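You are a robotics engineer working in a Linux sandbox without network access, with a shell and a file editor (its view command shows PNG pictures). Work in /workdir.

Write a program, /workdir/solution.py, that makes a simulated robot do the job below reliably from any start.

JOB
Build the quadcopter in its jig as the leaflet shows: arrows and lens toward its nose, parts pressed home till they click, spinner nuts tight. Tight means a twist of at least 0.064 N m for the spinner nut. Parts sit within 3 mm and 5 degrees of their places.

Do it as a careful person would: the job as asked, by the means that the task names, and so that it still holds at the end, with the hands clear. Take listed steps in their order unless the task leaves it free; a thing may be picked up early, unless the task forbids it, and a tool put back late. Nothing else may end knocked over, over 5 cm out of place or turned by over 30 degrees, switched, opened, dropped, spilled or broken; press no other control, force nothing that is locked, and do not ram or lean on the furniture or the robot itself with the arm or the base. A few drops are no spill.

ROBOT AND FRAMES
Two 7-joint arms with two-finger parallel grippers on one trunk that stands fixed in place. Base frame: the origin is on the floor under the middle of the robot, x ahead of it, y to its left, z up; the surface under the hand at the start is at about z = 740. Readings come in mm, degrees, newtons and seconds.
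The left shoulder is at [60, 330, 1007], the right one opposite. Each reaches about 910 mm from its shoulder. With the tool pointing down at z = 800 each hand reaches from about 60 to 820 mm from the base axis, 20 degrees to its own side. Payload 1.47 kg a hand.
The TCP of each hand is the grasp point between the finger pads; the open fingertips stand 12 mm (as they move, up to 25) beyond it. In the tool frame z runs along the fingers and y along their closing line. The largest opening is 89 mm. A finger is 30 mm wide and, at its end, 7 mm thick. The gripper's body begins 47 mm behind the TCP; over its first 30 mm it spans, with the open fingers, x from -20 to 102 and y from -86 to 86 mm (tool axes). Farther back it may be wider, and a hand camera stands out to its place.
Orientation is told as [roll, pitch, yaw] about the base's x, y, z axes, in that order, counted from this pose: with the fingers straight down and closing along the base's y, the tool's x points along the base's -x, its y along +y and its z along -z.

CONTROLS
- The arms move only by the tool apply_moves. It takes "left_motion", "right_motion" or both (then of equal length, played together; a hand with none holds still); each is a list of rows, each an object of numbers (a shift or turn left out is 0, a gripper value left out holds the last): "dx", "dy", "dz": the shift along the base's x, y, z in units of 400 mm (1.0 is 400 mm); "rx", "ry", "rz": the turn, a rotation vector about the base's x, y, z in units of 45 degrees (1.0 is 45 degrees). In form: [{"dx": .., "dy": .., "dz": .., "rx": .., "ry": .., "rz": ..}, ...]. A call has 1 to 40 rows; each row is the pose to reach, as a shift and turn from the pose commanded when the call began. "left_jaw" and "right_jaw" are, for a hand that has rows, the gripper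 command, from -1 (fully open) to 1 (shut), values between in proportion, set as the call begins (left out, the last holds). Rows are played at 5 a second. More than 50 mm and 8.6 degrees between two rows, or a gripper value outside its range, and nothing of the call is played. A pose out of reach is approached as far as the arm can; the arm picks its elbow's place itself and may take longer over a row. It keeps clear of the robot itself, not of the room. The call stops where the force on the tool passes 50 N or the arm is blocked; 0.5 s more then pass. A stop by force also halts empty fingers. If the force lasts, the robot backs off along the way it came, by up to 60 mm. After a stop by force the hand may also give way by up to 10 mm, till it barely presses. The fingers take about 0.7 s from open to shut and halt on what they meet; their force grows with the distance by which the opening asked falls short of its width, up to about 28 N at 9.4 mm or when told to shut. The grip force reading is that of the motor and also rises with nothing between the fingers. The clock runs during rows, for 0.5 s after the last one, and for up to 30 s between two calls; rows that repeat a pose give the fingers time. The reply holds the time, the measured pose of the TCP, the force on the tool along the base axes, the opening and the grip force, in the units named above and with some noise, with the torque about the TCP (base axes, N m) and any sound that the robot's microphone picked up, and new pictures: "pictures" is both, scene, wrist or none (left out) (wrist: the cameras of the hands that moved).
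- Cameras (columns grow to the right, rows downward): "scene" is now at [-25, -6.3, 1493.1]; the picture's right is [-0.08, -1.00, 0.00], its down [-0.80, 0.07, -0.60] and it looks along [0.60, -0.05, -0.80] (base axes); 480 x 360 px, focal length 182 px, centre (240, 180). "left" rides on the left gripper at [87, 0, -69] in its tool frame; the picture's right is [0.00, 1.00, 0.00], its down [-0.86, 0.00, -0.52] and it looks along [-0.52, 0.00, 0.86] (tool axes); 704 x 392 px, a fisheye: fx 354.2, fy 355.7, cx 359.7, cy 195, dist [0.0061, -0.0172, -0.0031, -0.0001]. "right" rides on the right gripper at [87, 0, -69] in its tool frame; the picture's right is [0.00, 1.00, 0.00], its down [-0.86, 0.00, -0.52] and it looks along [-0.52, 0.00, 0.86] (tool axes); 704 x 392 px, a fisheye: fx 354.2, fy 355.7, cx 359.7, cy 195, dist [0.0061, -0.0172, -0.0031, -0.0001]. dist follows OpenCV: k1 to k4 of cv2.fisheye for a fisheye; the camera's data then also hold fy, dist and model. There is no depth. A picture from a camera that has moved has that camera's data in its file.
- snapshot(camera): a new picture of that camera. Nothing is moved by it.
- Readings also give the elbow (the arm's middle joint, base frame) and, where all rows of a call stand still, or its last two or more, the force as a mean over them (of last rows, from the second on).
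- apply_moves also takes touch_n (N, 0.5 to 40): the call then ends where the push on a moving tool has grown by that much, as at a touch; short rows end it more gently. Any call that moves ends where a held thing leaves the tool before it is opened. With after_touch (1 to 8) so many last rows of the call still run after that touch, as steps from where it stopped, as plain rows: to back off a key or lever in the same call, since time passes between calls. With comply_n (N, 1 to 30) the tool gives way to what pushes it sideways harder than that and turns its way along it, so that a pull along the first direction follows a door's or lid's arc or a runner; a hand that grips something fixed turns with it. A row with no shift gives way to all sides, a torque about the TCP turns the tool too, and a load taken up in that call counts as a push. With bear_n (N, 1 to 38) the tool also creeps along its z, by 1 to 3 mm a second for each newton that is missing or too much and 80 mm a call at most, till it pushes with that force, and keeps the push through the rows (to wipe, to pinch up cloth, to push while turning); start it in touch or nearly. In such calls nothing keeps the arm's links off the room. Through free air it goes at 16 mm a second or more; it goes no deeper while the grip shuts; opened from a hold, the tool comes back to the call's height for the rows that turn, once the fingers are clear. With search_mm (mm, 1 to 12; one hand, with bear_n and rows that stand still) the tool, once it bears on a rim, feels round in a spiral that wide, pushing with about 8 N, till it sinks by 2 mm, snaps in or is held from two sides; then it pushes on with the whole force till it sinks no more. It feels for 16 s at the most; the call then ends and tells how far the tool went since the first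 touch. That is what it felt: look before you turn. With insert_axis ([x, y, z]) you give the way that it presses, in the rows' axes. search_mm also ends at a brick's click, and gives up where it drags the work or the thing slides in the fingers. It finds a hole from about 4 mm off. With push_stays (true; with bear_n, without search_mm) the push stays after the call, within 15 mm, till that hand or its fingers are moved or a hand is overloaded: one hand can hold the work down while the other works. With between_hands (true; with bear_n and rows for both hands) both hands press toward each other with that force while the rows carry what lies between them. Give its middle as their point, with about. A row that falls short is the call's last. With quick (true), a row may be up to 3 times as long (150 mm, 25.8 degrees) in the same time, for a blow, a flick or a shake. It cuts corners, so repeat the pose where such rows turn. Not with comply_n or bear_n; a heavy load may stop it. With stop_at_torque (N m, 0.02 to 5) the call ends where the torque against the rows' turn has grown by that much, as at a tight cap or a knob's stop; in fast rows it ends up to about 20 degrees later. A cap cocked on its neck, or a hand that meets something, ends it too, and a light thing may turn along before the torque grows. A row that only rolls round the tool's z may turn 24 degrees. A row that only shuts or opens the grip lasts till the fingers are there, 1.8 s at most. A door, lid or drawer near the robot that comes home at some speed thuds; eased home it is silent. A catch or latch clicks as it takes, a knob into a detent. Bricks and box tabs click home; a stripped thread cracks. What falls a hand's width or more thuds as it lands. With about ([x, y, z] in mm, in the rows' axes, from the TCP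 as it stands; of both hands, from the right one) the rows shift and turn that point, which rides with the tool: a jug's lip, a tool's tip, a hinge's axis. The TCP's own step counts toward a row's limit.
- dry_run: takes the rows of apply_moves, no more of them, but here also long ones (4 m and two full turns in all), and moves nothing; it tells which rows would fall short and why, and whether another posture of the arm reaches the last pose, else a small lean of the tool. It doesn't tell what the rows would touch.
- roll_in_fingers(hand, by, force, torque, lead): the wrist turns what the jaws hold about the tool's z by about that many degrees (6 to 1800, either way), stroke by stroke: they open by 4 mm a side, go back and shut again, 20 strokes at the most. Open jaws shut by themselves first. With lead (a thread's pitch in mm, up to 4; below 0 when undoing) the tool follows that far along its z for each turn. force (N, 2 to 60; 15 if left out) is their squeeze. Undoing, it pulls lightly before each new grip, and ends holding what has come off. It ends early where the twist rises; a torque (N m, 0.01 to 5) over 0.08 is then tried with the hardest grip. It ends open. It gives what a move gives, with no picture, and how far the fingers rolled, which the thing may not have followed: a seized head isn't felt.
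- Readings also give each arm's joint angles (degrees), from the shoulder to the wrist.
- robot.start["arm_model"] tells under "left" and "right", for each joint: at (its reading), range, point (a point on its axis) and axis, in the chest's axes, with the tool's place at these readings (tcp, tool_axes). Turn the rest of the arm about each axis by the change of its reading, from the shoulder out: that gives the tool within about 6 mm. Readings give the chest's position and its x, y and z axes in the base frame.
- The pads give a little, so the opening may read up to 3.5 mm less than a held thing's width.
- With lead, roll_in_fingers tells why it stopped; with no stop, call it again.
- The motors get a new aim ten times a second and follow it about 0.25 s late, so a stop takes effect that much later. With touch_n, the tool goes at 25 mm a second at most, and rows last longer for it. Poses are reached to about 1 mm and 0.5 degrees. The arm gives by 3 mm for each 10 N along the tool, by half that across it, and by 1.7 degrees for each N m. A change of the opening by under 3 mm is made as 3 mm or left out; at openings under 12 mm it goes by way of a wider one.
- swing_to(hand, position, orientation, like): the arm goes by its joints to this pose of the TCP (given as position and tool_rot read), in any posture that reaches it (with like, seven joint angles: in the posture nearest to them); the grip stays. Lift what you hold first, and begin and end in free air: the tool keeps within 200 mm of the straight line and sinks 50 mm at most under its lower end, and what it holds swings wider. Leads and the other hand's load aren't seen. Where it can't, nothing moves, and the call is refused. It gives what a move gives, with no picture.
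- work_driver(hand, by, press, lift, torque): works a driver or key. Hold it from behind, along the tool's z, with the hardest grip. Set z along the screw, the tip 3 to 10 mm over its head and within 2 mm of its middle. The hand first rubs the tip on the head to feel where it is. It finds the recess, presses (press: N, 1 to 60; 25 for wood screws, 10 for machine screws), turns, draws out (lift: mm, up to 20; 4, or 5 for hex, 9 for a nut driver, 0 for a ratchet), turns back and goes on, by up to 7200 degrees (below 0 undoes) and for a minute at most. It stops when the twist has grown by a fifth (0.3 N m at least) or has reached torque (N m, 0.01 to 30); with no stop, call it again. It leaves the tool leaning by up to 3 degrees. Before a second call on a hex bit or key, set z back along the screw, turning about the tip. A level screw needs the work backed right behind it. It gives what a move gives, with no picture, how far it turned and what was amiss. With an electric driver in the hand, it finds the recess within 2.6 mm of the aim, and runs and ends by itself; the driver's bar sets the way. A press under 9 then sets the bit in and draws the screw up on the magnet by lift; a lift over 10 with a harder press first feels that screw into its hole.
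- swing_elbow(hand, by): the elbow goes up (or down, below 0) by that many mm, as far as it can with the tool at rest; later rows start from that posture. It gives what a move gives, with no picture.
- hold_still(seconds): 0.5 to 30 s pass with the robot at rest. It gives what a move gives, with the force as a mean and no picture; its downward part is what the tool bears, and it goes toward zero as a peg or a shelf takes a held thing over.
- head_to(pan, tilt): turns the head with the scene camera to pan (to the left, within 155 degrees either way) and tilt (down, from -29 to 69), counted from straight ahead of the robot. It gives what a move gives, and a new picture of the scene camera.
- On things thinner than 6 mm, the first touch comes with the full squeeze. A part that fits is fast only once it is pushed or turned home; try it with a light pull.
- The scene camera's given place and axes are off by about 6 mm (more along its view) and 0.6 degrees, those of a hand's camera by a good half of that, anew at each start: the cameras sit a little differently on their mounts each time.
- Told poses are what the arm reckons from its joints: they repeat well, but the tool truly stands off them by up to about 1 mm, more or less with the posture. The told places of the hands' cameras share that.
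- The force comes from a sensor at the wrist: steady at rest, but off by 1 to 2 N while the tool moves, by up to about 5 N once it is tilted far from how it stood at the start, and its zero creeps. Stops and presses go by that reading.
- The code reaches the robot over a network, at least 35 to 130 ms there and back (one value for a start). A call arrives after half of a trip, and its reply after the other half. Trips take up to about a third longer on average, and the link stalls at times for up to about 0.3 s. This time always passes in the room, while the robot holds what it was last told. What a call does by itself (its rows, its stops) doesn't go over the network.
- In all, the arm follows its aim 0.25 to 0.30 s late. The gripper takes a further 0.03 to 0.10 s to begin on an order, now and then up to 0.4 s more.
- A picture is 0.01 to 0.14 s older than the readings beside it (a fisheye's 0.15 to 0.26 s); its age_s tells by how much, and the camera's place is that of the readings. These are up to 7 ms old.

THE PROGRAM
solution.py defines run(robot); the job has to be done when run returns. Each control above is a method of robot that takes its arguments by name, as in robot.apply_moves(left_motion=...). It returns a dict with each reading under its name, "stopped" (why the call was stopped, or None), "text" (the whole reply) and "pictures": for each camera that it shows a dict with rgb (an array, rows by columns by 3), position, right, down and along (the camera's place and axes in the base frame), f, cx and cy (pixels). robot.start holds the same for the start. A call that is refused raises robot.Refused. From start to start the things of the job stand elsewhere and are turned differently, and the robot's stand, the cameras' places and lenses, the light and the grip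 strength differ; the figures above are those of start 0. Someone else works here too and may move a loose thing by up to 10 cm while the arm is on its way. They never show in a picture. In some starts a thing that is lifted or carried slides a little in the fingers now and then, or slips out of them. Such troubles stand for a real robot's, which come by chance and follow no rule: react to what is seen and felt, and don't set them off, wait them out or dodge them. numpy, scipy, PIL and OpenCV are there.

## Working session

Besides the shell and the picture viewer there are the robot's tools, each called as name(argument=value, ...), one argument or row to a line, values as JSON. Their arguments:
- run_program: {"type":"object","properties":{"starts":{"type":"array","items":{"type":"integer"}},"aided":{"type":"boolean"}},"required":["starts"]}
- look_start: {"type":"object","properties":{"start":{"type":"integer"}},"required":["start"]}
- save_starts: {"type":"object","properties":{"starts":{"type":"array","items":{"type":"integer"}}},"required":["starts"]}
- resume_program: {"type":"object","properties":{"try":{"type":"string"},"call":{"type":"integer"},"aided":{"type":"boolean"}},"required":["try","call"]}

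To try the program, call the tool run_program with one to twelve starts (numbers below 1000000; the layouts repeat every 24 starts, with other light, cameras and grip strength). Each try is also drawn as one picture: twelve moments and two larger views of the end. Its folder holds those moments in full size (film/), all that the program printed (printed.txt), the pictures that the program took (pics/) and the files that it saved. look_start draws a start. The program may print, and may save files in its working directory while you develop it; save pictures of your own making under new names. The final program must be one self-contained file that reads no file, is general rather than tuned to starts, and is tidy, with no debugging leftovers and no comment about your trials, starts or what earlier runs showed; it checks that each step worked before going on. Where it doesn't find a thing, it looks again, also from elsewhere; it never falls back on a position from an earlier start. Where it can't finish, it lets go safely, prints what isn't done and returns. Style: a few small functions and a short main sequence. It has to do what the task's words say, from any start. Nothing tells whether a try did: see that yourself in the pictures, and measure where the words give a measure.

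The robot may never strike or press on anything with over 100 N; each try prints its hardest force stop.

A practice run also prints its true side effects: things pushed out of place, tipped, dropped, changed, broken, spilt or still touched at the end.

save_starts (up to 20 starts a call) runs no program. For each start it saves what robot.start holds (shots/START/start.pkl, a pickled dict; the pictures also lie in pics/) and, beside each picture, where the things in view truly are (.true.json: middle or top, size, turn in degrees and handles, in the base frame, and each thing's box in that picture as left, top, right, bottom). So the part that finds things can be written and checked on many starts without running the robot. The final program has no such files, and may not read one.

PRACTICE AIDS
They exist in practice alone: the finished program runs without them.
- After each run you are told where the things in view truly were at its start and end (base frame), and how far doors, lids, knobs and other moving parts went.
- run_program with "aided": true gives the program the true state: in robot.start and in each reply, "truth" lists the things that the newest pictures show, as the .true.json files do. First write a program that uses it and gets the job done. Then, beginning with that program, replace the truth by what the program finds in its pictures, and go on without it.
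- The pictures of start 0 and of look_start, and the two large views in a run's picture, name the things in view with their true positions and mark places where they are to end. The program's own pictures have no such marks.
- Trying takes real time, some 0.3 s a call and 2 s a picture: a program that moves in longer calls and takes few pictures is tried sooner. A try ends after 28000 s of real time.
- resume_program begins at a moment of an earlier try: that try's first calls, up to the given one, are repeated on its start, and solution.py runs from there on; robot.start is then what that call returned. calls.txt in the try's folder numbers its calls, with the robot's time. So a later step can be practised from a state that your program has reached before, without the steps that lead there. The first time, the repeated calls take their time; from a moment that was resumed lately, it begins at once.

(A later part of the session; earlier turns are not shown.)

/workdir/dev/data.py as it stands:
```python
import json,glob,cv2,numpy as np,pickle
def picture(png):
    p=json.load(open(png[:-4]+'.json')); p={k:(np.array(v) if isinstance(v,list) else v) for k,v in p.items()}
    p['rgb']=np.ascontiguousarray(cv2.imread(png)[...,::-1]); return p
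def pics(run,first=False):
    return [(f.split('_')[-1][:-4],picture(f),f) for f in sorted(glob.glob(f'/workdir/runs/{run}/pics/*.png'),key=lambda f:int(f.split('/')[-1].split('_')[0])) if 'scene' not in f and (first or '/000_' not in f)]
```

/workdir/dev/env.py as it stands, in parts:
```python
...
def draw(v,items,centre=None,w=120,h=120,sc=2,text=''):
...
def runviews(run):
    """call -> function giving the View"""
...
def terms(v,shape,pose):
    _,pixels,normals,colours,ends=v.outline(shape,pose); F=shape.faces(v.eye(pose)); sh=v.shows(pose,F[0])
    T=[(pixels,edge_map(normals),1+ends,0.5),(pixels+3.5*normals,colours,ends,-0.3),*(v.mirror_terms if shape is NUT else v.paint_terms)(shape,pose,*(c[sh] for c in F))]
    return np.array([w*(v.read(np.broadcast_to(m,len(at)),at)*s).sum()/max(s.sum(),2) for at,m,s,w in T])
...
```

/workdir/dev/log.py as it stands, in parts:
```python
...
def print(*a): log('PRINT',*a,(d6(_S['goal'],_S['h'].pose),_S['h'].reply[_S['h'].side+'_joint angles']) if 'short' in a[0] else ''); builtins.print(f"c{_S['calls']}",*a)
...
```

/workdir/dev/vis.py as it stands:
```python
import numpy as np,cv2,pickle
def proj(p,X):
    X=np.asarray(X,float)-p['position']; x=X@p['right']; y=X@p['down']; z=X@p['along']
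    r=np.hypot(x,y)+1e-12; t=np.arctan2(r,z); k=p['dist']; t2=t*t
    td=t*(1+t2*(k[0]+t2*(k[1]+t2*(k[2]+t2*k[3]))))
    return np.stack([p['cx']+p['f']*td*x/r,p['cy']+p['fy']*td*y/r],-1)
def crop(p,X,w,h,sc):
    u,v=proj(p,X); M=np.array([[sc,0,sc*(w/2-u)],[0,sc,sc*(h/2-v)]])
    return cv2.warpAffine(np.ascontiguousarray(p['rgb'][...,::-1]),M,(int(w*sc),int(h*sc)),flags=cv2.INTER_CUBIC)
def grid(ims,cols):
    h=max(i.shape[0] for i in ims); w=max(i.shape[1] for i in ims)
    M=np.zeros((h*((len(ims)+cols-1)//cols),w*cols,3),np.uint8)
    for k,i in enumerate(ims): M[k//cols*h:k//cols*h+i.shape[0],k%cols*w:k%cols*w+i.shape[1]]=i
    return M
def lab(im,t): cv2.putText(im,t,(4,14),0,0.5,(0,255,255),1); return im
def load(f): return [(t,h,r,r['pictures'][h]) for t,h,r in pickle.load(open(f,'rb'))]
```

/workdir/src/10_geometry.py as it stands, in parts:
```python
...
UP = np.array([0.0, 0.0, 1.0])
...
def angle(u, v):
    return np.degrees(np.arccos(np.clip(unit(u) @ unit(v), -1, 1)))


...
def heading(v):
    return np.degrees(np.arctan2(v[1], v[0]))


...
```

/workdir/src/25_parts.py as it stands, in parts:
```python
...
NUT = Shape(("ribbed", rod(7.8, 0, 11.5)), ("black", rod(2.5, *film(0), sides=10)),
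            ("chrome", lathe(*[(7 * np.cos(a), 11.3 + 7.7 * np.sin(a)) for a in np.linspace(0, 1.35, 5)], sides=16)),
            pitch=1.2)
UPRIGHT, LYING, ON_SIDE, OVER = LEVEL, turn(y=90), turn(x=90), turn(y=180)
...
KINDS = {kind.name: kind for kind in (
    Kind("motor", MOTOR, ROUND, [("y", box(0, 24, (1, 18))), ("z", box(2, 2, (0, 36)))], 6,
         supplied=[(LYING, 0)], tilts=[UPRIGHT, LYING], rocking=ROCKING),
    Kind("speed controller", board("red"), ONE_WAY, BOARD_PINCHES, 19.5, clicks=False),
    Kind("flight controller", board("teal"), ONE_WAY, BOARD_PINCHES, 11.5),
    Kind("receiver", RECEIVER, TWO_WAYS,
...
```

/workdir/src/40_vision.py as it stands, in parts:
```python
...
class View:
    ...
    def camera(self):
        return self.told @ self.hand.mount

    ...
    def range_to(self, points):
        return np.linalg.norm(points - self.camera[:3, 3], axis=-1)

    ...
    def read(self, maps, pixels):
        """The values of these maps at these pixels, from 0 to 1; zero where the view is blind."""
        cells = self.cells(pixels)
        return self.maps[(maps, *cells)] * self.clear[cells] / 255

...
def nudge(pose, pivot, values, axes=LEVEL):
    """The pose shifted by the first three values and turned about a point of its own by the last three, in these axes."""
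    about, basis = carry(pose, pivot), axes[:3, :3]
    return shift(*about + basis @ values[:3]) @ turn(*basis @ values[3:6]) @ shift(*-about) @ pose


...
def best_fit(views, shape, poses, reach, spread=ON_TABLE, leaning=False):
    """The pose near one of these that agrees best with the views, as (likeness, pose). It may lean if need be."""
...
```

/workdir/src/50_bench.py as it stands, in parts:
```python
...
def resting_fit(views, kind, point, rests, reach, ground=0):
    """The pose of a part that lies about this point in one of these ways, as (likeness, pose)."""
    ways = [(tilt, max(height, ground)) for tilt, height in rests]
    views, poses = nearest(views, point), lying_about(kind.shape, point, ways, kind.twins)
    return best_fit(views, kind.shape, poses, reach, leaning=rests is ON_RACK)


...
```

```bash
cd /workdir; cat src/40_vision.py
```

```text
# ---------------------------------------------------------------- pictures

EDGE_MAPS = len(COLOURS)
BEARINGS = 12
CHROMA = np.float32([[1, 0], [-0.5, 0.866], [-0.5, -0.866]])
WARM = np.float32([0.8, 0.6])


def ramp(value, low, high):
    return np.clip((value - low) / (high - low), 0, 1)


def blur(image, sigma):
    return cv2.GaussianBlur(image, (0, 0), sigma)


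def disc(size):
    return cv2.getStructuringElement(cv2.MORPH_ELLIPSE, (size, size))


def tint_of(rgb):
    """Colour without brightness, as two values whose angle is the hue."""
    return rgb @ CHROMA / (rgb.sum(-1, keepdims=True) + 6)


def slopes(image):
    return [cv2.Sobel(image, cv2.CV_32F, *order, scale=1 / 8) for order in ((1, 0), (0, 1))]


def table_colour(rgb, cast):
    """For each pixel, the colour that the bare table has around it."""
    small = cv2.resize(rgb, None, fx=0.25, fy=0.25, interpolation=cv2.INTER_AREA)
    tint, steep = tint_of(small / cast), np.hypot(*slopes(np.log(small.sum(2) + 20)))
    plain = np.exp(-dot(tint, tint) / 0.05 ** 2 - (steep[..., None] / 0.06) ** 2) * (small.sum(2, keepdims=True) > 120)
    layers = np.dstack([small * plain, plain]).astype(np.float32)
    layers = blur(layers, 4) + 0.1 * blur(layers, 14) + 1e-3 * np.float32([*cast * np.median(small), 1])
    return cv2.resize(layers[..., :3] / layers[..., 3:], rgb.shape[1::-1])


def colour_maps(rgb):
    """How well each pixel matches each of the colours; the picture is given as a multiple of the table's."""
    tint, level = tint_of(blur(rgb, 0.7) * 120), rgb.mean(2)
    saturation, hue = cv2.cartToPolar(tint[..., 0], tint[..., 1], angleInDegrees=True)
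    for middle, tolerance, least in HUES.values():
        match = ramp(abs((hue - middle + 180) % 360 - 180), 1.6 * tolerance, 0.6 * tolerance)
        yield match * ramp(saturation, 0.5 * least, 1.2 * least) * ramp(level, 0.08, 0.2)
    cool = -tint @ WARM
    neutral = ramp(saturation, 0.24, 0.16) * ramp(abs(tint @ (WARM[::-1] * (1, -1))), 0.07, 0.035)
    yield ramp(level, 0.55, 0.35) * ramp(saturation * level, 0.11, 0.06)
    yield neutral * ramp(cool, 0.01, 0.06)
    yield neutral * ramp(cool + 0.12 * np.maximum(level - 1, 0), 0, 0.05) * ramp(level, 0.4, 0.55)
    yield neutral * ramp(cool + 0.08 * abs(level - 0.9), 0, 0.04) * ramp(level, 0.3, 0.5)
    yield from [neutral * ramp(cool + 0.1 * np.maximum(level - 1, 0), 0.003, 0.035) * ramp(level, 0.3, 0.5)] * 2
    yield np.maximum(ramp(saturation, 0.14, 0.24), ramp(level, 0.35, 0.2))
    yield blur(cv2.dilate(ramp(level - blur(level, 3), 0.12, 0.25) * ramp(level, 1.05, 1.25), disc(11)), 1.5)


def edge_maps(rgb):
    """How strong an edge each pixel has, for each bearing of its normal."""
    gx, gy = slopes(np.dstack([np.log(rgb.mean(2) + 15), 2.5 * tint_of(blur(rgb, 0.7) + 8)]))
    xx, xy, yy = (blur(dot(a, b)[..., 0], 0.8) for a, b in ((gx, gx), (gx, gy), (gy, gy)))
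    for a in np.arange(BEARINGS) * 2 * np.pi / BEARINGS:
        energy = np.maximum((xx - yy) * float(np.cos(a)) + 2 * xy * float(np.sin(a)) - 0.5 * (xx + yy), 0) * 2
        yield np.sqrt(energy) / (np.sqrt(xx + yy) + 0.035)


class View:
    """A picture of a hand camera, with the means to compare it with shapes."""

    def __init__(self, hand, picture, opening):
        self.hand, self.picture, self.opening = hand, picture, opening
        self.told = camera_pose(picture)
        self.size = np.array(picture["rgb"].shape[1::-1])
        self.rgb = blur(picture["rgb"].astype(np.float32), 0.65)
        self.clear = np.zeros(self.size[::-1], np.uint8)
        cv2.circle(self.clear, (int(picture["cx"]), int(picture["cy"])), 345, 1, -1)
        self.clear[[0, -1]] = 0
        fingers = [box(*spans) for spans in gripper_boxes(opening)[:8]]
        self.clear = self.masked([(self.told @ inverse(hand.lens), corners) for corners in fingers])

    @property
    def camera(self):
        return self.told @ self.hand.mount

    @cached_property
    def maps(self):
        layers = chain(colour_maps(self.rgb / table_colour(self.rgb, self.hand.cast)), edge_maps(self.rgb))
        return np.array([(255 * layer).astype(np.uint8) for layer in layers]) * self.clear

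    @cached_property
    def plain(self):
        """The pixels that are smooth and of the table's colour."""
        tint = tint_of(blur(self.rgb, 1.2) / self.hand.cast)
        return (dot(tint, tint)[..., 0] < 0.09 ** 2) & (tint @ WARM > -0.035) & (self.maps[EDGE_MAPS:].max(0) < 110)

    def masked(self, bodies):
        """The mask of usable pixels, less those that show these bodies, each given as a pose and its corners."""
        mask = self.clear.copy()
        for pose, corners in bodies:
            cv2.fillConvexPoly(mask, cv2.convexHull(self.pixels(pose, corners).round().astype(np.int32)), 0)
        return np.minimum(self.clear, cv2.erode(mask | (1 - self.clear), np.ones((5, 5), np.uint8)))

    def without(self, things):
        """This view, blind where it shows one of the things."""
        view = copy(self)
        view.clear = self.masked([(thing.pose, solid.corners) for thing in things for solid in thing.shape.solids])
        view.maps, view.plain = self.maps, self.plain
        return view

    def bare(self):
        """The pixels that belong to a wide stretch of bare table."""
        stretches = ndimage.label(cv2.erode(self.plain * self.clear, disc(9)))[0]
        wide = (np.bincount(stretches.ravel())[stretches] > 6000) & (stretches > 0)
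        return cv2.dilate(wide.astype(np.uint8), disc(11)) * self.clear

    def pixels(self, pose, points):
        """Where the points of a thing at this pose lie in the picture."""
        lens = self.picture
        x, y, z = np.moveaxis(carry(inverse(self.camera) @ pose, points), -1, 0)
        off = np.hypot(x, y) + 1e-9
        a = np.minimum(np.arctan2(off, z), 1.4)
        scale = a * np.polyval([*lens["dist"][::-1], 1], a * a) / off
        return np.stack([lens["cx"] + lens["f"] * scale * x, lens["cy"] + lens["fy"] * scale * y], -1)

    def eye(self, pose):
        return (inverse(pose) @ self.camera)[:3, 3]

    def range_to(self, points):
        return np.linalg.norm(points - self.camera[:3, 3], axis=-1)

    def cells(self, pixels):
        return tuple(np.clip(pixels[..., k] + 0.5, 0, self.size[k] - 1).astype(np.int32) for k in (1, 0))

    def sample(self, mask, pixels):
        return mask[self.cells(pixels)]

    def read(self, maps, pixels):
        """The values of these maps at these pixels, from 0 to 1; zero where the view is blind."""
        cells = self.cells(pixels)
        return self.maps[(maps, *cells)] * self.clear[cells] / 255

    def shows(self, pose, points):
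        return self.sample(self.clear, self.pixels(pose, points)) > 0

    def outline(self, shape, pose):
        """The edges to expect: points, pixels, outward normals, colours, and whether the colour ends there."""
        rows = shape.outline(self.eye(pose))
        shown = self.shows(pose, rows[0])
        points, tangents, inward, colours, ends = (column[shown] for column in rows)
        pixels = self.pixels(pose, points)
        normals = unit(self.pixels(pose, points + 0.1 * tangents) - pixels)[:, ::-1] * (1, -1)
        normals *= np.where(dot(normals, self.pixels(pose, points + 0.1 * inward) - pixels) > 0, -1, 1)
        return points, pixels, normals, colours, ends

    def template(self, shape, pose):
        """What to expect of a shape here: pixels, the map to read at each and its weight; and the share that shows."""
        _, pixels, normals, colours, ends = self.outline(shape, pose)
        faces = shape.faces(self.eye(pose))
        shown = self.shows(pose, faces[0])
        if shown.sum() < 5 or ends.sum() < 5:
            return np.zeros((0, 2)), np.zeros(0, int), np.zeros(0), 0
        skin = self.mirror_terms if shape is NUT else self.paint_terms
        terms = [(pixels, edge_map(normals), 1 + ends, 0.5), (pixels + 3.5 * normals, colours, ends, -0.3),
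                 *skin(shape, pose, *(column[shown] for column in faces))]
        rows = [(at[share > 0], np.broadcast_to(maps, len(at))[share > 0], weight * share[share > 0] / max(share.sum(), 2))
                for at, maps, share, weight in terms]
        return *(np.concatenate(column) for column in zip(*rows)), shown.mean()

    def paint_terms(self, shape, pose, points, _, paint, marks):
        """What speaks for a painted skin: each of its colours, and marks that stand out from the ground colour."""
        pixels, ground = self.pixels(pose, points), COLOURS.index(shape.solids[0].colour)
        yield pixels, paint, np.bincount(paint)[paint] ** -0.5, 0.5
        for colour in set(paint[marks]) if ground in paint else []:
            yield pixels, ground, paint == ground, 0.2
            yield pixels, ground, marks & (paint == colour), -0.2

    def mirror_terms(self, _, pose, points, normals, paint, marks):
        """What speaks for a ribbed, polished skin: it is cool where it mirrors the ceiling, and nowhere bold."""
        pixels, sight = self.pixels(pose, points), unit(self.eye(pose) - points)
        rise, ribbed = (2 * dot(sight, normals) * normals - sight) @ pose[2, :3], paint == COLOURS.index("ribbed")
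        axis = np.diff(self.pixels(pose, [(0, 0, 0), (0, 0, 1)]), axis=0)
        ceiling, table = ramp(rise, 0.1, 0.8) * ~marks, ramp(rise, 0, -0.4)
        yield pixels, COLOURS.index("chrome"), ceiling, 0.68 - 0.26 * np.average(ribbed, weights=ceiling + 1e-6)
        yield pixels, COLOURS.index("chrome"), table, -0.3 * table.mean() ** 0.5
        yield pixels, COLOURS.index("bold"), ~marks, -0.6
        yield pixels, COLOURS.index("glint"), ramp(rise, 0.8, 1) * ~marks * ~ribbed, 0.15
        for across, weight in ((axis[:, ::-1] * (1, -1), 0.6), (axis, -0.6)):
            yield pixels, edge_map(across), ribbed, weight * ribbed.mean()

    def edges(self, shape, pose, reach):
        """For points of the outline, the likeliest edge within reach: points, pixels found, normals and weights."""
        points, pixels, normals, colours, ends = self.outline(shape, pose)
        if len(points) < 8:
            return points, pixels, normals, np.zeros(len(points))
        offsets = np.arange(-2 * reach - 2, 2 * reach + 2.1, 0.5)
        line = pixels[:, None] + normals[:, None] * offsets[:, None]
        strip = sum(cv2.remap(self.rgb, np.float32(line + normals[:, None, ::-1] * (side, -side)), None,
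                              cv2.INTER_CUBIC, borderMode=cv2.BORDER_REPLICATE) for side in (-1.3, 0, 1.3)) / 3
        step = np.linalg.norm((strip[:, 2:] - strip[:, :-2]) @ np.c_[np.full(3, 0.33), 0.8 * CHROMA], axis=2)
        step /= strip.mean((1, 2))[:, None] + 15
        before, here, after, line, offsets = step[:, :-2], step[:, 1:-1], step[:, 2:], line[:, 2:-2], offsets[2:-2]
        inner, outer = (self.read(colours[:, None], line + side * normals[:, None]) for side in (-2.2, 2.2))
        merit = (here >= before) * (here > after) * here / (here + 0.05) * (0.25 + 0.75 * inner)
        merit *= np.where(ends[:, None], 1 - 0.6 * outer, 0.2 + 0.5 * outer) * self.sample(self.clear, line)
        best = np.arange(len(points)), (merit * np.exp(-(offsets / reach) ** 2 / 2)).argmax(1)
        finer = 0.25 * np.clip((before - after) / (before - 2 * here + after - 1e-6), -1, 1)[best]
        spacing = min(1, 150 / self.range_to(carry(pose, shape.middle)))
        return points, line[best] + normals * finer[:, None], normals, merit[best] * spacing


def edge_map(normals):
    return EDGE_MAPS + np.round(np.arctan2(normals[:, 1], normals[:, 0]) * BEARINGS / np.pi).astype(int) % BEARINGS


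def nearest(views, point, count=3):
    """The views that show this point best."""
    merit = lambda view: view.shows(LEVEL, point + box(20, 20, 10)).mean() / view.range_to(point)
    return [view for view in sorted(views, key=merit, reverse=True)[:count] if merit(view)]


# ---------------------------------------------------------------- fitting shapes to pictures

ON_TABLE = (6, 6, 1e-3, 1e-3, 1e-3, 12)
ANYHOW = (6, 6, 3, 6, 6, 12)


def likeness(views, shape, pose, offsets=np.zeros((1, 3))):
    """How well the views agree with the shape at this pose, for each offset of it: about 0 to 1."""
    middle = carry(pose, shape.middle)
    total, weight, closest = np.zeros(len(offsets)), 0, min([view.range_to(middle) for view in views], default=1)
    for view in views:
        pixels, layers, weights, share = view.template(shape, pose)
        share *= (closest / view.range_to(middle)) ** 2
        moved = view.pixels(LEVEL, middle + offsets) - view.pixels(LEVEL, middle)
        total += share * (view.read(layers, pixels + moved[:, None]) @ weights)
        weight += share
    return total / max(weight, 0.3)


def scan(views, shape, poses, reach, axes=np.eye(3)[:2]):
    """For each pose, the best place for the shape within reach along two axes: (likeness, pose), best first."""
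    line = np.linspace(-reach, reach, 2 * int(min(8, np.ceil(reach / 1.2))) + 1)
    offsets = np.array(list(product(line, line))) @ axes
    scores = [likeness(views, shape, pose, offsets) for pose in poses]
    return ranked((score.max(), shift(*offsets[score.argmax()]) @ pose) for score, pose in zip(scores, poses))


def ranked(fits):
    return sorted(fits, key=lambda fit: -fit[0])


def adjust(views, shape, place, spread, reaches=(4, 2.5, 1.5, 1, 1), starts=None):
    """The values for which place(values) best lays the shape's outline on edges; each stays within about its spread."""
    spread = np.array(spread, float)
    values = np.zeros(len(spread))
    for reach in reaches:
        found = [view.edges(shape, pose, reach) for view, pose in zip(views, starts or [place(values)] * len(views))]
        starts, weights = None, np.concatenate([rows[3] for rows in found])

        def misses(trial):
            pose = place(trial)
            return np.concatenate([dot(view.pixels(pose, points) - pixels, normals)[:, 0]
                                   for view, (points, pixels, normals, _) in zip(views, found)])

        miss = misses(values)
        slope = np.column_stack([(misses(values + 1e-3 * step) - miss) / 1e-3 for step in np.diag(spread)])
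        change = np.zeros(len(spread))
        for width in (4 * reach, reach, 0.6 * reach, 0.6 * reach):
            trust = weights / (1 + ((miss + slope @ change) / width) ** 2) / max(1, reach) ** 2
            change = -np.linalg.solve(slope.T * trust @ slope + np.eye(len(spread)), slope.T * trust @ miss + values / spread)
        values = values + change * spread
    return values


def nudge(pose, pivot, values, axes=LEVEL):
    """The pose shifted by the first three values and turned about a point of its own by the last three, in these axes."""
    about, basis = carry(pose, pivot), axes[:3, :3]
    return shift(*about + basis @ values[:3]) @ turn(*basis @ values[3:6]) @ shift(*-about) @ pose


def refine(views, shape, pose, spread=ON_TABLE, axes=LEVEL):
    place = lambda values: nudge(pose, shape.middle, values, axes)
    return place(adjust(views, shape, place, spread))


def climb(views, shape, pose):
    """The pose after tilting and lifting it, by ever smaller steps, wherever that makes it agree better."""
    ways = np.diag([0, 0, 0.3, 1, 1, 1])[1:]
    for size in (24, 16, 12, 8, 5):
        pose = scan(views, shape, [nudge(pose, shape.middle, size * way) for way in (*ways, *-ways[1:])], size / 3)[0][1]
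    return pose


def best_fit(views, shape, poses, reach, spread=ON_TABLE, leaning=False):
    """The pose near one of these that agrees best with the views, as (likeness, pose). It may lean if need be."""
    fits = []
    for _, rough in scan(views, shape, poses, reach)[:3] if views else []:
        near = scan(views, shape, [nudge(rough, shape.middle, (0, 0, 0, 0, 0, a)) for a in (-4, 0, 4)], 2.4)[0][1]
        fits.append((0, refine(views, shape, near, spread)))
        if leaning:
            fits.append((0.04, refine(views, shape, climb(views, shape, rough), ANYHOW)))
    return ranked([(likeness(views, shape, pose)[0] - doubt, pose) for doubt, pose in fits] + [(0, poses[0])])[0]
```

```bash
cd /workdir; cat > dev/n1.py <<'E'
import sys; ARG=eval(sys.argv[1]); sys.argv=sys.argv[:1]
exec(open('/workdir/dev/env.py').read())
ims=[]
for run,calls,xy in ARG:
    R=runviews(run)
    for c in calls:
        v=R[c](); p=np.array([*xy,748.])
        sc,pose=resting_fit([v],KINDS['nut'],p,[(LYING,0)],7)
        flips=[nudge(pose,NUT.solids[0].middle,(0,0,0,0,0,180))]
        s2,p2=best_fit([v],NUT,flips,6)
        print(c,round(sc,2),heading(pose[:3,2]).round(),terms(v,NUT,pose),'|',round(s2,2),heading(p2[:3,2]).round(),terms(v,NUT,p2),v.range_to(p).round(), angle(p-v.camera[:3,3],-UP).round(), heading(p-v.camera[:3,3]).round())
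        ims+= [draw(v,[],p,60,60,4,f'{c}'),draw(v,[(NUT,pose)],p,60,60,4,f'{sc:.2f}'),draw(v,[(NUT,p2)],p,60,60,4,f'{s2:.2f}')]
cv2.imwrite('v/a.png',grid(ims,6))
E
rm -f v/a.png; python dev/n1.py "[('044_start70',[913,916,919,924,929,932],(807,-226))]"
```

```text
913 0.63 -74.0 [ 0.13 -0.01  0.35 -0.04 -0.03  0.05  0.19 -0.01] | 0.59 106.0 [ 0.11 -0.02  0.42 -0.03 -0.02  0.    0.2  -0.07] 168.0 33.0 88.0
916 0.72 101.0 [ 0.12 -0.03  0.42 -0.03 -0.    0.05  0.21 -0.01] | 0.71 -79.0 [ 0.17 -0.02  0.36 -0.03 -0.02  0.08  0.19 -0.01] 168.0 12.0 -178.0
919 0.66 -85.0 [ 0.14 -0.01  0.35 -0.04 -0.02  0.07  0.19 -0.01] | 0.56 96.0 [ 0.11 -0.02  0.41 -0.05 -0.01  0.    0.18 -0.08] 168.0 33.0 84.0
924 0.82 104.0 [ 0.18 -0.    0.49 -0.06 -0.    0.15  0.09 -0.03] | 0.5 -76.0 [ 0.13 -0.    0.41 -0.15 -0.    0.    0.13 -0.02] 165.0 31.0 -64.0
929 0.64 -80.0 [ 0.14 -0.01  0.34 -0.05 -0.02  0.06  0.19 -0.02] | 0.56 98.0 [ 0.13 -0.02  0.4  -0.04 -0.01  0.    0.18 -0.08] 167.0 33.0 86.0
932 0.71 -74.0 [ 0.08 -0.01  0.41 -0.03 -0.01  0.11  0.16 -0.  ] | 0.66 103.0 [ 0.11 -0.04  0.42 -0.04 -0.    0.04  0.19 -0.02] 169.0 13.0 178.0
```

View /workdir/v/a.png

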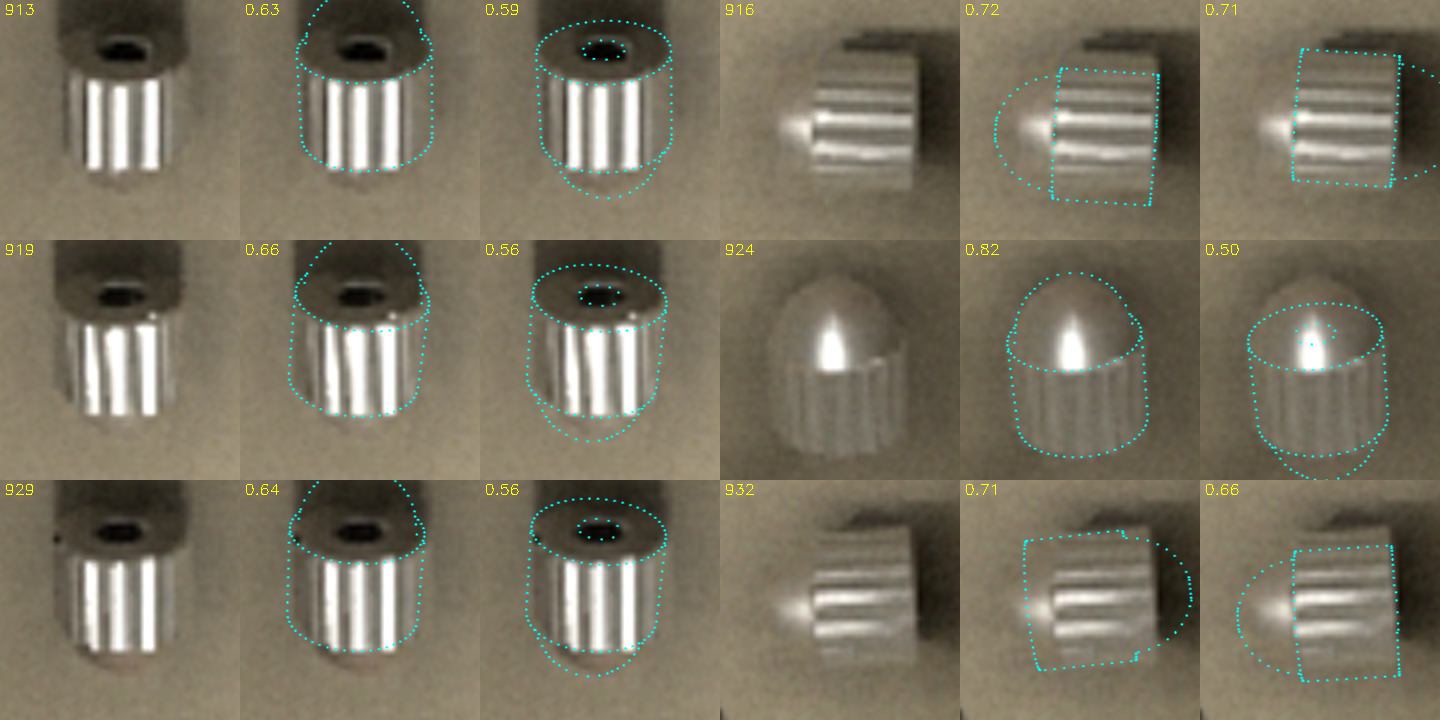

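```bash
cd /workdir; dev/l 044_start69 835 1020 190 | grep -v "wring" | head -90
```

```text
c842] examine True nut@[409.4 -0.2 755.8] tilt23 0.66 truth[549 195 806] yaw177.0 tilt0
c842] move fit nut@[409.4 -0.2 755.8] tilt23 left lean 18>5 w16 cost0.6 end [681 46.1 799.9] tilt0 tip [-0.6 0 -1 ]
c845] sight [9.1 -6.2 0 -27.2 -36.1 -2.7] 0.73 nut@[412.8 -2.2 755.8] tilt23 truth[549 195 806] yaw177.0 tilt0
c845] PRINT Trying the nut again: it has shifted 
c845] move fit nut@[412.8 -2.2 755.8] tilt23 right lean 13>10 w16 cost0.8 end [681 46.1 799.9] tilt0 tip [-1.2 0 -0.9]
c851] sight [-8.8 7.5 0 28.1 35.4 0.1] 0.83 nut@[409.6 0.9 755.8] tilt23 truth[549 195 806] yaw177.0 tilt0
c851] PRINT Trying the nut again: it has shifted 
c851] move fit nut@[409.6 0.9 755.8] tilt23 right lean 13>10 w16 cost0.8 end [681 46.1 799.9] tilt0 tip [-1.2 0 -0.9]
c855] sight [9.1 -6.5 0 -26.7 -36.4 4 ] 0.66 nut@[412.9 -1.4 755.8] tilt23 truth[549 195 806] yaw177.0 tilt0
c855] PRINT Trying the nut again: it has shifted 
c855] move fit nut@[412.9 -1.4 755.8] tilt23 right lean 18>5 w16 cost1.0 end [681 46.1 799.9] tilt0 tip [4.4 0 -1.4]
c858] sight [-9.9 6.6 0 24.2 38.1 3.2] 0.68 nut@[409 1.4 755.8] tilt23 truth[549 195 806] yaw177.0 tilt0
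c858] PRINT Trying the nut again: it has shifted 
c858] move fit nut@[409 1.4 755.8] tilt23 right lean 13>10 w16 cost0.8 end [681 46.1 799.9] tilt0 tip [-1.2 0 -0.9]
c861] sight [7.2 -4.4 0 -21.4 -39.6 -5.9] 0.46 nut@[409.9 0.4 755.8] tilt23 truth[549 195 806] yaw177.0 tilt0
c861] PRINT Trying the nut again: it has shifted 
c861] move fit nut@[409.9 0.4 755.8] tilt23 right lean 13>10 w16 cost1.2 end [681 46.1 799.9] tilt0 tip [1.2 0 -0.9]
c864] sight [0.9 -0.5 0 0 0 2.7] 0.74 nut@[410.8 -0.2 755.8] tilt23 truth[549 195 806] yaw177.0 tilt0
c867] feel False [409.3 1.5 770.7] F[0.6 0.4 1 ] w25.2
c877] feel True [681 46.1 830.1] F[1.8 1.7 0.7] w15.1
c878] STOP right it sank and bears again, or is held from two sides; the comm [681.5 50.2 821.8] [1.3 1.6 2 ] 15.1
c879] press ([12], np.float64(0.1)) {'search_mm': 4} False (12, np.float64(2.0)) [681.6 50.3 821.9] F[1.5 1.3 0.5] w15.1
c896] STOP left the held thing left the tool; the commanded pose is now the [681.2 45.7 828.1] [0.4 2.2 1.4] 0.0
c896] PRINT Trying the nut again: the left arm was stopped: stopped in row 6 (left hand): the held thing left the tool; the commanded pose is now the measured one 
c906] examine False nut@[659.2 96 834.8] tilt72 0.33 truth[689 90 760] yaw50.0 tilt0
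c910] examine True nut@[689.6 88.4 760.7] tilt32 0.73 truth[689 90 760] yaw50.0 tilt0
c910] PRINT Trying the nut again: no way to grip it was found 
c922] examine False nut@[645.9 162.5 781.9] tilt113 0.26 truth[689 90 760] yaw50.0 tilt0
c927] examine True nut@[653.8 75.1 757.8] tilt90 0.45 truth[689 90 760] yaw50.0 tilt0
c927] examine True nut@[651.8 114.1 808.6] tilt52 0.47 truth[689 90 760] yaw50.0 tilt0
c937] examine True nut@[790.7 50.4 739.8] tilt66 0.54 truth[689 90 760] yaw50.0 tilt0
c937] PRINT Trying the nut again: no way to grip it was found 
c950] examine True nut@[789.5 59.9 752 ] tilt59 0.45 truth[689 90 760] yaw50.0 tilt0
c961] examine False nut@[923.4 -136.3 822.6] tilt69 0.15 truth[689 90 760] yaw50.0 tilt0
c961] examine True nut@[788.1 54.6 753.5] tilt60 0.52 truth[689 90 760] yaw50.0 tilt0
c965] examine True nut@[795.6 153.6 750.4] tilt48 0.42 truth[689 90 760] yaw50.0 tilt0
c965] PRINT Trying the nut again: no way to grip it was found 
c978] examine True nut@[784.1 54 751.8] tilt60 0.45 truth[689 90 760] yaw50.0 tilt0
c986] examine True nut@[791.5 157 740.2] tilt44 0.50 truth[689 90 760] yaw50.0 tilt0
c986] examine False nut@[796 174.8 749.6] tilt71 0.40 truth[689 90 760] yaw50.0 tilt0
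c986] examine True nut@[788.4 7.1 738.5] tilt49 0.41 truth[689 90 760] yaw50.0 tilt0
c986] PRINT Trying the nut again: no way to grip it was found 
c995] examine False nut@[796.2 219.9 740.5] tilt67 0.37 truth[689 90 760] yaw50.0 tilt0
c995] examine True nut@[848.5 190.6 841.9] tilt50 0.46 truth[689 90 760] yaw50.0 tilt0
c995] examine True nut@[796.6 237.6 740 ] tilt65 0.41 truth[689 90 760] yaw50.0 tilt0
c995] examine True nut@[848.8 191.5 841.5] tilt47 0.51 truth[689 90 760] yaw50.0 tilt0
c995] move fit nut@[848.8 191.5 841.5] tilt47 left lean 38>20 w16 cost5.0 end [681 46.1 799.9] tilt0 tip [-2.3 0 -2.3]
c1000] PRINT Trying the nut again: it does not lie where it was expected 
c1011] examine False nut@[795.7 222.4 740.2] tilt63 0.38 truth[689 90 760] yaw50.0 tilt0
c1011] examine False nut@[794.9 152.5 736.9] tilt65 0.29 truth[689 90 760] yaw50.0 tilt0
c1016] examine False nut@[847.9 190.9 844.7] tilt49 0.39 truth[689 90 760] yaw50.0 tilt0
c1016] examine False nut@[931.8 131.6 811.1] tilt72 0.39 truth[689 90 760] yaw50.0 tilt0
```

```bash
cd /workdir; dev/l 044_start65 838 1085 190 | grep -v "wring" | head -90
```

```text
c845] feel True [487.2 -123.6 768.6] F[0.5 -0.2 1.4] w15.5
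c848] set True nut@[489.1 -135.1 749.3] tilt0 0.63 rival 0.67 truth[489 -136 750] yaw99.0 tilt0
c848] move fit nut@[489.1 -135.1 749.3] tilt0 left lean 0>0 w16 cost0.6 end [599.2 -103.2 800.6] tilt0 tip [0 0 1]
c856] sight [-0.3 -1.3 0 0 0 4.7] 0.81 nut@[488.8 -136.5 749.3] tilt0 truth[489 -136 750] yaw99.0 tilt0
c858] feel False [488.8 -136.9 765.8] F[0.2 0.3 -0.3] w25.2
c861] swing_to 0 [540 -135 844] [44 45 1 73 -1 60 -9] [40 50 0 57 0 71 -69] [236 161 1177]
c862] STOP left the held thing left the tool; the commanded pose is now the [540.2 -134.9 844.5] [1.1 0.8 -0.2] 0.0
c863] PRINT Trying the nut again: it slipped out of the fingers 
c876] examine True nut@[607.3 -136.5 751.4] tilt47 0.74 truth[611 -134 748] yaw-59.0 tilt90
c876] PRINT Trying the nut again: no way to grip it was found 
c884] examine True nut@[606.1 -136.4 751.5] tilt43 0.76 truth[611 -134 748] yaw-59.0 tilt90
c884] PRINT Trying the nut again: no way to grip it was found 
c893] examine False nut@[623.9 -48.4 738.9] tilt46 0.25 truth[611 -134 748] yaw-59.0 tilt90
c895] examine True nut@[607.8 -135.3 751 ] tilt50 0.52 truth[611 -134 748] yaw-59.0 tilt90
c895] examine True nut@[702.8 -74.8 760.8] tilt60 0.45 truth[611 -134 748] yaw-59.0 tilt90
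c895] examine False nut@[605.7 -28.1 780.6] tilt42 0.32 truth[611 -134 748] yaw-59.0 tilt90
c895] PRINT Trying the nut again: no way to grip it was found 
c903] examine True nut@[606.7 -136.7 751.5] tilt44 0.76 truth[611 -134 748] yaw-59.0 tilt90
c903] PRINT Trying the nut again: no way to grip it was found 
c911] examine True nut@[609.7 -134.9 752.2] tilt44 0.71 truth[611 -134 748] yaw-59.0 tilt90
c911] PRINT Trying the nut again: no way to grip it was found 
c919] examine True nut@[606.1 -136.9 751.6] tilt43 0.72 truth[611 -134 748] yaw-59.0 tilt90
c919] move set_down nut@[606.1 -136.9 751.6] tilt43 right lean 20>50 w16 cost5.9 end [447.1 -95 747.8] tilt90 tip [-7.1 0 -2.6]
c924] sight [14.4 3.6 0 23.9 -82.8 5.1] 0.55 nut@[608.3 -136.9 751.6] tilt43 truth[611 -134 748] yaw-59.0 tilt90
c924] PRINT Trying the nut again: it has shifted 
c924] PRINT Trying the nut again: no way to grip it was found 
c935] examine False nut@[599.5 -109.9 814.1] tilt136 0.12 truth[611 -134 748] yaw-59.0 tilt90
c937] examine True nut@[610.6 -133.8 747.8] tilt90 0.53 truth[611 -134 748] yaw-59.0 tilt90
c937] examine False nut@[715.4 -89.7 786.6] tilt66 0.24 truth[611 -134 748] yaw-59.0 tilt90
c937] examine False nut@[618.3 -26.6 790.9] tilt41 0.12 truth[611 -134 748] yaw-59.0 tilt90
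c937] PRINT Trying the nut again: no way to grip it was found 
c946] examine False nut@[723 -101.4 759.5] tilt0 0.16 truth[611 -134 748] yaw-59.0 tilt90
c953] examine False nut@[603.5 -42.7 757.8] tilt90 0.14 truth[611 -134 748] yaw-59.0 tilt90
c953] examine False nut@[607.1 -136.8 751.3] tilt42 0.37 truth[611 -134 748] yaw-59.0 tilt90
c956] examine False nut@[612.1 -80.5 757.8] tilt90 0.16 truth[611 -134 748] yaw-59.0 tilt90
c993] examine True nut@[846.5 362.5 749.9] tilt55 0.63 truth[417 -184 748] yaw38.0 tilt90
c993] PRINT Trying the nut again: no way to grip it was found 
c999] examine True nut@[845.5 366.1 741.7] tilt43 0.53 truth[588 -345 748] yaw170.0 tilt90
c1010] examine True nut@[893.8 164.3 811 ] tilt47 0.53 truth[588 -345 748] yaw170.0 tilt90
c1010] examine True nut@[857.6 361.9 803.7] tilt45 0.41 truth[588 -345 748] yaw170.0 tilt90
c1014] examine True nut@[849 412.6 748.6] tilt65 0.50 truth[588 -345 748] yaw170.0 tilt90
c1014] move set_down nut@[893.8 164.3 811 ] tilt47 left lean 34>58 w16 cost6.0 end [412 -79.3 742.9] tilt22 tip [-4.3 0 13.4]
c1019] sight [2.4 -1.3 0 0 0 6.5] 0.55 nut@[896.2 163.7 811 ] tilt47 truth[611 -134 748] yaw-59.0 tilt90
c1021] feel True [881.6 168.4 842.2] F[-1.6 0.1 0 ] w20.9
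c1023] PRINT Trying the nut again: the fingers did not get hold of it 
c1032] examine True nut@[863.1 106.6 741.5] tilt56 0.49 truth[588 -345 748] yaw170.0 tilt90
c1032] examine True nut@[894.7 170.3 761.1] tilt36 0.52 truth[588 -345 748] yaw170.0 tilt90
c1032] examine True nut@[863.1 106.9 741.3] tilt57 0.48 truth[588 -345 748] yaw170.0 tilt90
c1032] examine True nut@[879.5 168.5 756.7] tilt40 0.57 truth[588 -345 748] yaw170.0 tilt90
c1032] move set_down nut@[879.5 168.5 756.7] tilt40 left lean 37>56 w16 cost5.6 end [411.3 -79.5 741.9] tilt14 tip [-4.6 0 12.8]
c1035] PRINT Trying the nut again: it does not lie where it was expected 
c1044] examine True nut@[863 108.9 750.5] tilt62 0.44 truth[588 -345 748] yaw170.0 tilt90
c1046] examine True nut@[901.1 169.8 777.3] tilt38 0.45 truth[588 -345 748] yaw170.0 tilt90
c1046] examine True nut@[863.2 105.9 739.3] tilt48 0.57 truth[588 -345 748] yaw170.0 tilt90
c1046] PRINT Trying the nut again: no way to grip it was found 
c1054] examine True nut@[859.2 114 760.2] tilt47 0.48 truth[588 -345 748] yaw170.0 tilt90
c1054] examine True nut@[899.7 160.6 809.1] tilt31 0.47 truth[588 -345 748] yaw170.0 tilt90
c1057] examine False nut@[899.1 81.3 818 ] tilt25 0.36 truth[588 -345 748] yaw170.0 tilt90
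c1057] examine True nut@[862.4 34.1 735 ] tilt44 0.45 truth[588 -345 748] yaw170.0 tilt90
c1057] move set_down nut@[859.2 114 760.2] tilt47 left lean 33>50 w16 cost4.6 end [410 0 740.2] tilt0 tip [-9.4 0 12.5]
c1060] PRINT Trying the nut again: it does not lie where it was expected 
c1069] examine True nut@[894.6 159.8 803.1] tilt32 0.47 truth[588 -345 748] yaw170.0 tilt90
c1069] examine False nut@[933.3 101.7 840.3] tilt79 0.31 truth[588 -345 748] yaw170.0 tilt90
c1069] examine True nut@[903.4 159.9 817.3] tilt39 0.49 truth[588 -345 748] yaw170.0 tilt90
c1069] examine False nut@[902.3 78.8 817.1] tilt58 0.36 truth[588 -345 748] yaw170.0 tilt90
c1069] move set_down nut@[903.4 159.9 817.3] tilt39 left lean 53>66 w16 cost6.5 end [411.1 0.9 741.9] tilt14 tip [-5.8 0 16.1]
c1073] sight [2.1 0.9 0 6.1 1.3 1 ] 0.71 nut@[905.6 160.2 817.3] tilt39 truth[588 -345 748] yaw170.0 tilt90
c1075] feel True [890.6 173.7 844.6] F[-1.7 -0.1 -1.3] w25.9
c1077] PRINT Trying the nut again: the fingers did not get hold of it 
c1077] PRINT Stopped: the nut could not be fitted 
c1083] PRINT Not fitted: 4 x nut 
c1083] END real 1910 cpu 365 pics 179 MB 601
```

```bash
cd /workdir; grep -l "" runs/04[1-4]*/log.txt | wc -l; grep -h "PRINT" runs/04[1-4]*/log.txt | sed 's/.*PRINT //; s/(array.*//' | cut -c1-90 | sort | uniq -c | sort -rn | head -40; for f in runs/04[1-4]*/log.txt; do grep -H -B3 -A3 "slipped out" $f | grep -v "withdraw\|frame" | cut -c6-200; done | head -60
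```

```text
21
     30 Trying the nut again: it has shifted. 
     28 Trying the antenna again: no way to grip it was found. 
     16 Trying the nut again: no way to grip it was found. 
     14 Trying the green propeller again: no way to grip it was found. 
     12 Trying the receiver again: no way to grip it was found. 
     12 Trying the flight controller again: no way to grip it was found. 
      8 Trying the receiver again: it has shifted. 
      7 Trying the nut again: the right arm was stopped: stopped in row 2 (right hand): the arm wa
      7 The quadcopter is built. 
      6 Trying the pink propeller again: the fingers did not get hold of it. 
      6 Trying the antenna again: it has slid in the fingers. 
      5 Trying the nut again: it does not lie where it was expected. 
      5 Not fitted: 4 x motor, 1 x speed controller, 1 x flight controller, 1 x receiver, 1 x came
      4 Trying the motor again: it does not lie where it was expected. 
      4 Stopped: the nut could not be fitted. 
      3 Trying the nut again: no clear way was found for the right hand. 
      2 Trying the receiver again: it did not go into its seat. 
      2 Trying the pink propeller again: no way to grip it was found. 
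      2 Trying the pink propeller again: it slipped out of the fingers. 
      2 Trying the nut again: the right arm was stopped: stopped in row 1 (right hand): the arm wa
      2 Trying the nut again: the fingers did not get hold of it. 
      2 Trying the nut again: it slipped out of the fingers. 
      2 Trying the green propeller again: it slipped out of the fingers. 
      2 Stopped: the antenna could not be fitted. 
      2 Not fitted: 2 x nut. 
      2 Not fitted: 1 x antenna, 1 x battery, 2 x pink propeller, 2 x green propeller, 4 x nut. 
      1 Trying the speed controller again: it slipped out of the fingers. 
      1 Trying the receiver again: no clear way was found for the left hand. 
      1 Trying the receiver again: it slipped out of the fingers. 
      1 Trying the receiver again: it has slid in the fingers. 
      1 Trying the receiver again: it does not lie where it was expected. 
      1 Trying the nut again: the right arm was stopped: stopped in row 5 (right hand): the arm wa
      1 Trying the nut again: the right arm was stopped: stopped in row 4 (right hand): the arm wa
      1 Trying the nut again: the right arm was stopped: stopped in row 3 (right hand): the arm wa
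      1 Trying the nut again: the left arm was stopped: stopped in row 9 (left hand): the held thi
      1 Trying the nut again: the left arm was stopped: stopped in row 6 (left hand): the held thi
      1 Trying the nut again: the left arm falls short of its aim. 
      1 Trying the nut again: it is not to be seen in its seat. 
      1 Trying the motor again: the left arm falls short of its aim. 
      1 Trying the motor again: no clear way was found for the right hand. 
041_start14/log.txt-[750s c382]   feel False [427.6  97.8 772.9] F[ 0.1 -0.4 -0.1] w26.6
041_start14/log.txt-[752s c383]   close True 17.5 [428.   98.9 772.9] F[-0.2  0.  -0.1] w18.0
041_start14/log.txt-[755s c385]   STOP left the held thing left the tool; the commanded pose is now the  [468.5  78.  821.6] [ 0.5 -0.4  0.1] 0.0
041_start14/log.txt:[755s c385] PRINT Trying the receiver again: it slipped out of the fingers. 
041_start14/log.txt-[773s c395]   examine True receiver@[482.9  93.9 750.8] tilt90 0.85 truth[483.  94. 751.] yaw-64.0 tilt90
041_start14/log.txt-[773s c395] INSTALL receiver@[482.9  93.9 750.8] tilt90 seat [-50.   0.  28.] call 393
041_start14/log.txt-[773s c395]  move set_down receiver@[482.9  93.9 750.8] tilt90 left lean 30>60 w18 cost3.6 end [410.  40. 740.] tilt0 tip [ 0.8 -0.  14.3]

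041_start14/log.txt-[1167s c637]   feel False [734.4 165.5 770.6] F[ 0.3 -0.1 -0.1] w37.4
041_start14/log.txt-[1168s c638]   close True 27.6 [734.5 165.6 770.7] F[-0.1 -0.1  0.3] w28.1
041_start14/log.txt-[1170s c639]   STOP left the held thing left the tool; the commanded pose is now the  [735.1 165.2 795.9] [ 0.   0.1 -0.1] 0.0
041_start14/log.txt:[1170s c639] PRINT Trying the battery again: it slipped out of the fingers. 
041_start14/log.txt-[1187s c648]   examine True battery@[732.1 160.5 750.9] tilt0 0.90 truth[733. 161. 751.] yaw-83.0 tilt0
041_start14/log.txt-[1187s c648] INSTALL battery@[732.1 160.5 750.9] tilt0 seat [ 6.   0.  58.5] call 646
041_start14/log.txt-[1187s c648]  move set_down battery@[732.1 160.5 750.9] tilt0 left lean 0>0 w58 cost0.9 end [490. 240. 740.] tilt0 tip [0. 0. 2.]

041_start14/log.txt-[1528s c841]   feel False [ 587.5 -205.9  772.1] F[ 0.7 -0.1  0.1] w22.7
041_start14/log.txt-[1530s c842]   close True 13.0 [ 587.6 -205.9  772.2] F[0.1 0.  0.1] w13.0
041_start14/log.txt-[1532s c844]   STOP right the held thing left the tool; the commanded pose is now the  [ 587.1 -206.1  821.5] [ 0.4 -0.1 -0.1] 0.0
041_start14/log.txt:[1532s c844] PRINT Trying the green propeller again: it slipped out of the fingers. 
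041_start14/log.txt-[1532s c844]     swing_to 0 [ 587. -206.  822.] [ 11.  24.   2. 111.  -1.  45. -63.] [ 14.   4.   0. 124.   0.  32.  -0.] [ 223. -295. 1254.]
041_start14/log.txt-[1533s c845]   STOP right the held thing left the tool; the commanded pose is now the  [ 587.2 -206.   821.5] [0.2 0.  0.2] 0.0
041_start14/log.txt-[1533s c845] PRINT Trying the green propeller again: the right arm was stopped: stopped (right hand): the held thing left the tool; the commanded pose is now the measured one.

041_start14/log.txt-[1827s c998]   close True 13.0 [401.2  58.3 766.4] F[ 0.2  0.3 -0.1] w13.0
041_start14/log.txt-[1830s c1001]   STOP left the held thing left the tool; the commanded pose is now the  [543.5  21.4 862.7] [ 1.6 -1.4  0.3] 0.0
041_start14/log.txt-[1830s c1001]   heard thud
041_start14/log.txt:[1830s c1001] PRINT Trying the pink propeller again: it slipped out of the fingers. 
041_start14/log.txt-[1844s c1010]   examine True pink propeller@[517.3  32.9 744.8] tilt180 0.76 truth[518.  33. 744.] yaw17.0 tilt180
041_start14/log.txt-[1844s c1010] INSTALL pink propeller@[517.3  32.9 744.8] tilt180 seat [-66. -74.  48.] call 1008
041_start14/log.txt-[1844s c1010] PRINT Trying the pink propeller again: no way to grip it was found. 
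041_start20/log.txt-[2018s c1058]   close True 19.0 [ 852.2 -315.9  770.6] F[-0.9 -0.1  0.4] w19.3
041_start20/log.txt-[2022s c1061]   STOP right the held thing left the tool; the commanded pose is now the  [699.8 -88.9 879.7] [-1.5 -0.8 -0.6] 0.0
041_start20/log.txt-[2022s c1061]   heard thud
041_start20/log.txt:[2022s c1061] PRINT Trying the nut again: it slipped out of the fingers. 
041_start20/log.txt-[2041s c1072]   examine True nut@[822.6 -28.8 746.6] tilt49 0.82 truth[826. -27. 748.] yaw109.0 tilt90
041_start20/log.txt-[2041s c1072] INSTALL nut@[822.6 -28.8 746.6] tilt49 seat [-66.  -74.   59.5] call 1070
041_start20/log.txt-[2041s c1072]  move set_down nut@[822.6 -28.8 746.6] tilt49 right lean 34>15 w16 cost4.4 end [410.    0.  740.2] tilt0 tip [-8.2  0.   5.9]
042_start37/log.txt-[610s c311]   feel False [742.  154.7 767.7] F[-0.4 -0.9  0.5] w49.7
042_start37/log.txt-[612s c312]   close True 39.7 [741.8 154.7 767.6] F[-0.3 -0.8  0.2] w40.0
042_start37/log.txt-[613s c313]   STOP left the held thing left the tool; the commanded pose is now the  [741.9 154.7 792.5] [-0.5 -0.7 -0.1] 15.6
042_start37/log.txt:[615s c314] PRINT Trying the speed controller again: it slipped out of the fingers. 
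042_start37/log.txt-[633s c323]   examine True speed controller@[747.2 157.1 744.2] tilt0 0.78 truth[747. 157. 744.] yaw-148.0 tilt0
042_start37/log.txt-[633s c323] INSTALL speed controller@[747.2 157.1 744.2] tilt0 seat [ 0.  0. 31.] call 321
042_start37/log.txt-[633s c323]  move set_down speed controller@[747.2 157.1 744.2] tilt0 left lean 10>10 w40 cost3.1 end [470.  280.  740.2] tilt0 tip [-0.  -0.2  3. ]

042_start37/log.txt-[1352s c713]   feel False [ 591.  -217.3  773.1] F[-0.1  0.7  0.2] w23.1
042_start37/log.txt-[1354s c714]   close True 13.0 [ 593.7 -216.9  778. ] F[0.2 0.3 7.6] w1.2
042_start37/log.txt-[1356s c716]   STOP right the held thing left the tool; the commanded pose is now the  [ 591.2 -216.8  821.9] [-0.1  0.4  0.1] 0.0
042_start37/log.txt:[1358s c717] PRINT Trying the pink propeller again: it slipped out of the fingers. 
042_start37/log.txt-[1372s c726]   examine True pink propeller@[ 576.7 -192.2  748.9] tilt179 0.75 truth[ 577. -192.  750.] yaw-123.0 tilt0
042_start37/log.txt-[1372s c726] INSTALL pink propeller@[ 576.7 -192.2  748.9] tilt179 seat [66. 74. 48.] call 724
042_start37/log.txt-[1372s c726] PRINT Trying the pink propeller again: no way to grip it was found. 

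042_start37/log.txt-[1614s c858]   sight [-0.1  0.4 -0.   0.  -0.   0. ] 0.83 green propeller@[ 549.6 -177.5  750.2] tilt0 truth[ 549. -178.  750.] yaw-98.0 tilt0
042_start37/log.txt-[1623s c863]   feel False [ 545.7 -206.5  773.1] F[-0.1  0.4  0.7] w17.6
042_start37/log.txt-[1625s c864]   close True 13.0 [ 547.  -205.9  778.5] F[-2.6 -0.1  9.5] w1.6
042_start37/log.txt:[1627s c866] PRINT Trying the green propeller again: it slipped out of the fingers. 
042_start37/log.txt-[1642s c876]   examine True green propeller@[ 549.8 -181.5  751.4] tilt88 0.60 truth[ 550. -181.  753.] yaw-106.0 tilt91
042_start37/log.txt-[1642s c876] INSTALL green propeller@[ 549.8 -181.5  751.4] tilt88 seat [-66.  74.  48.] call 874
```

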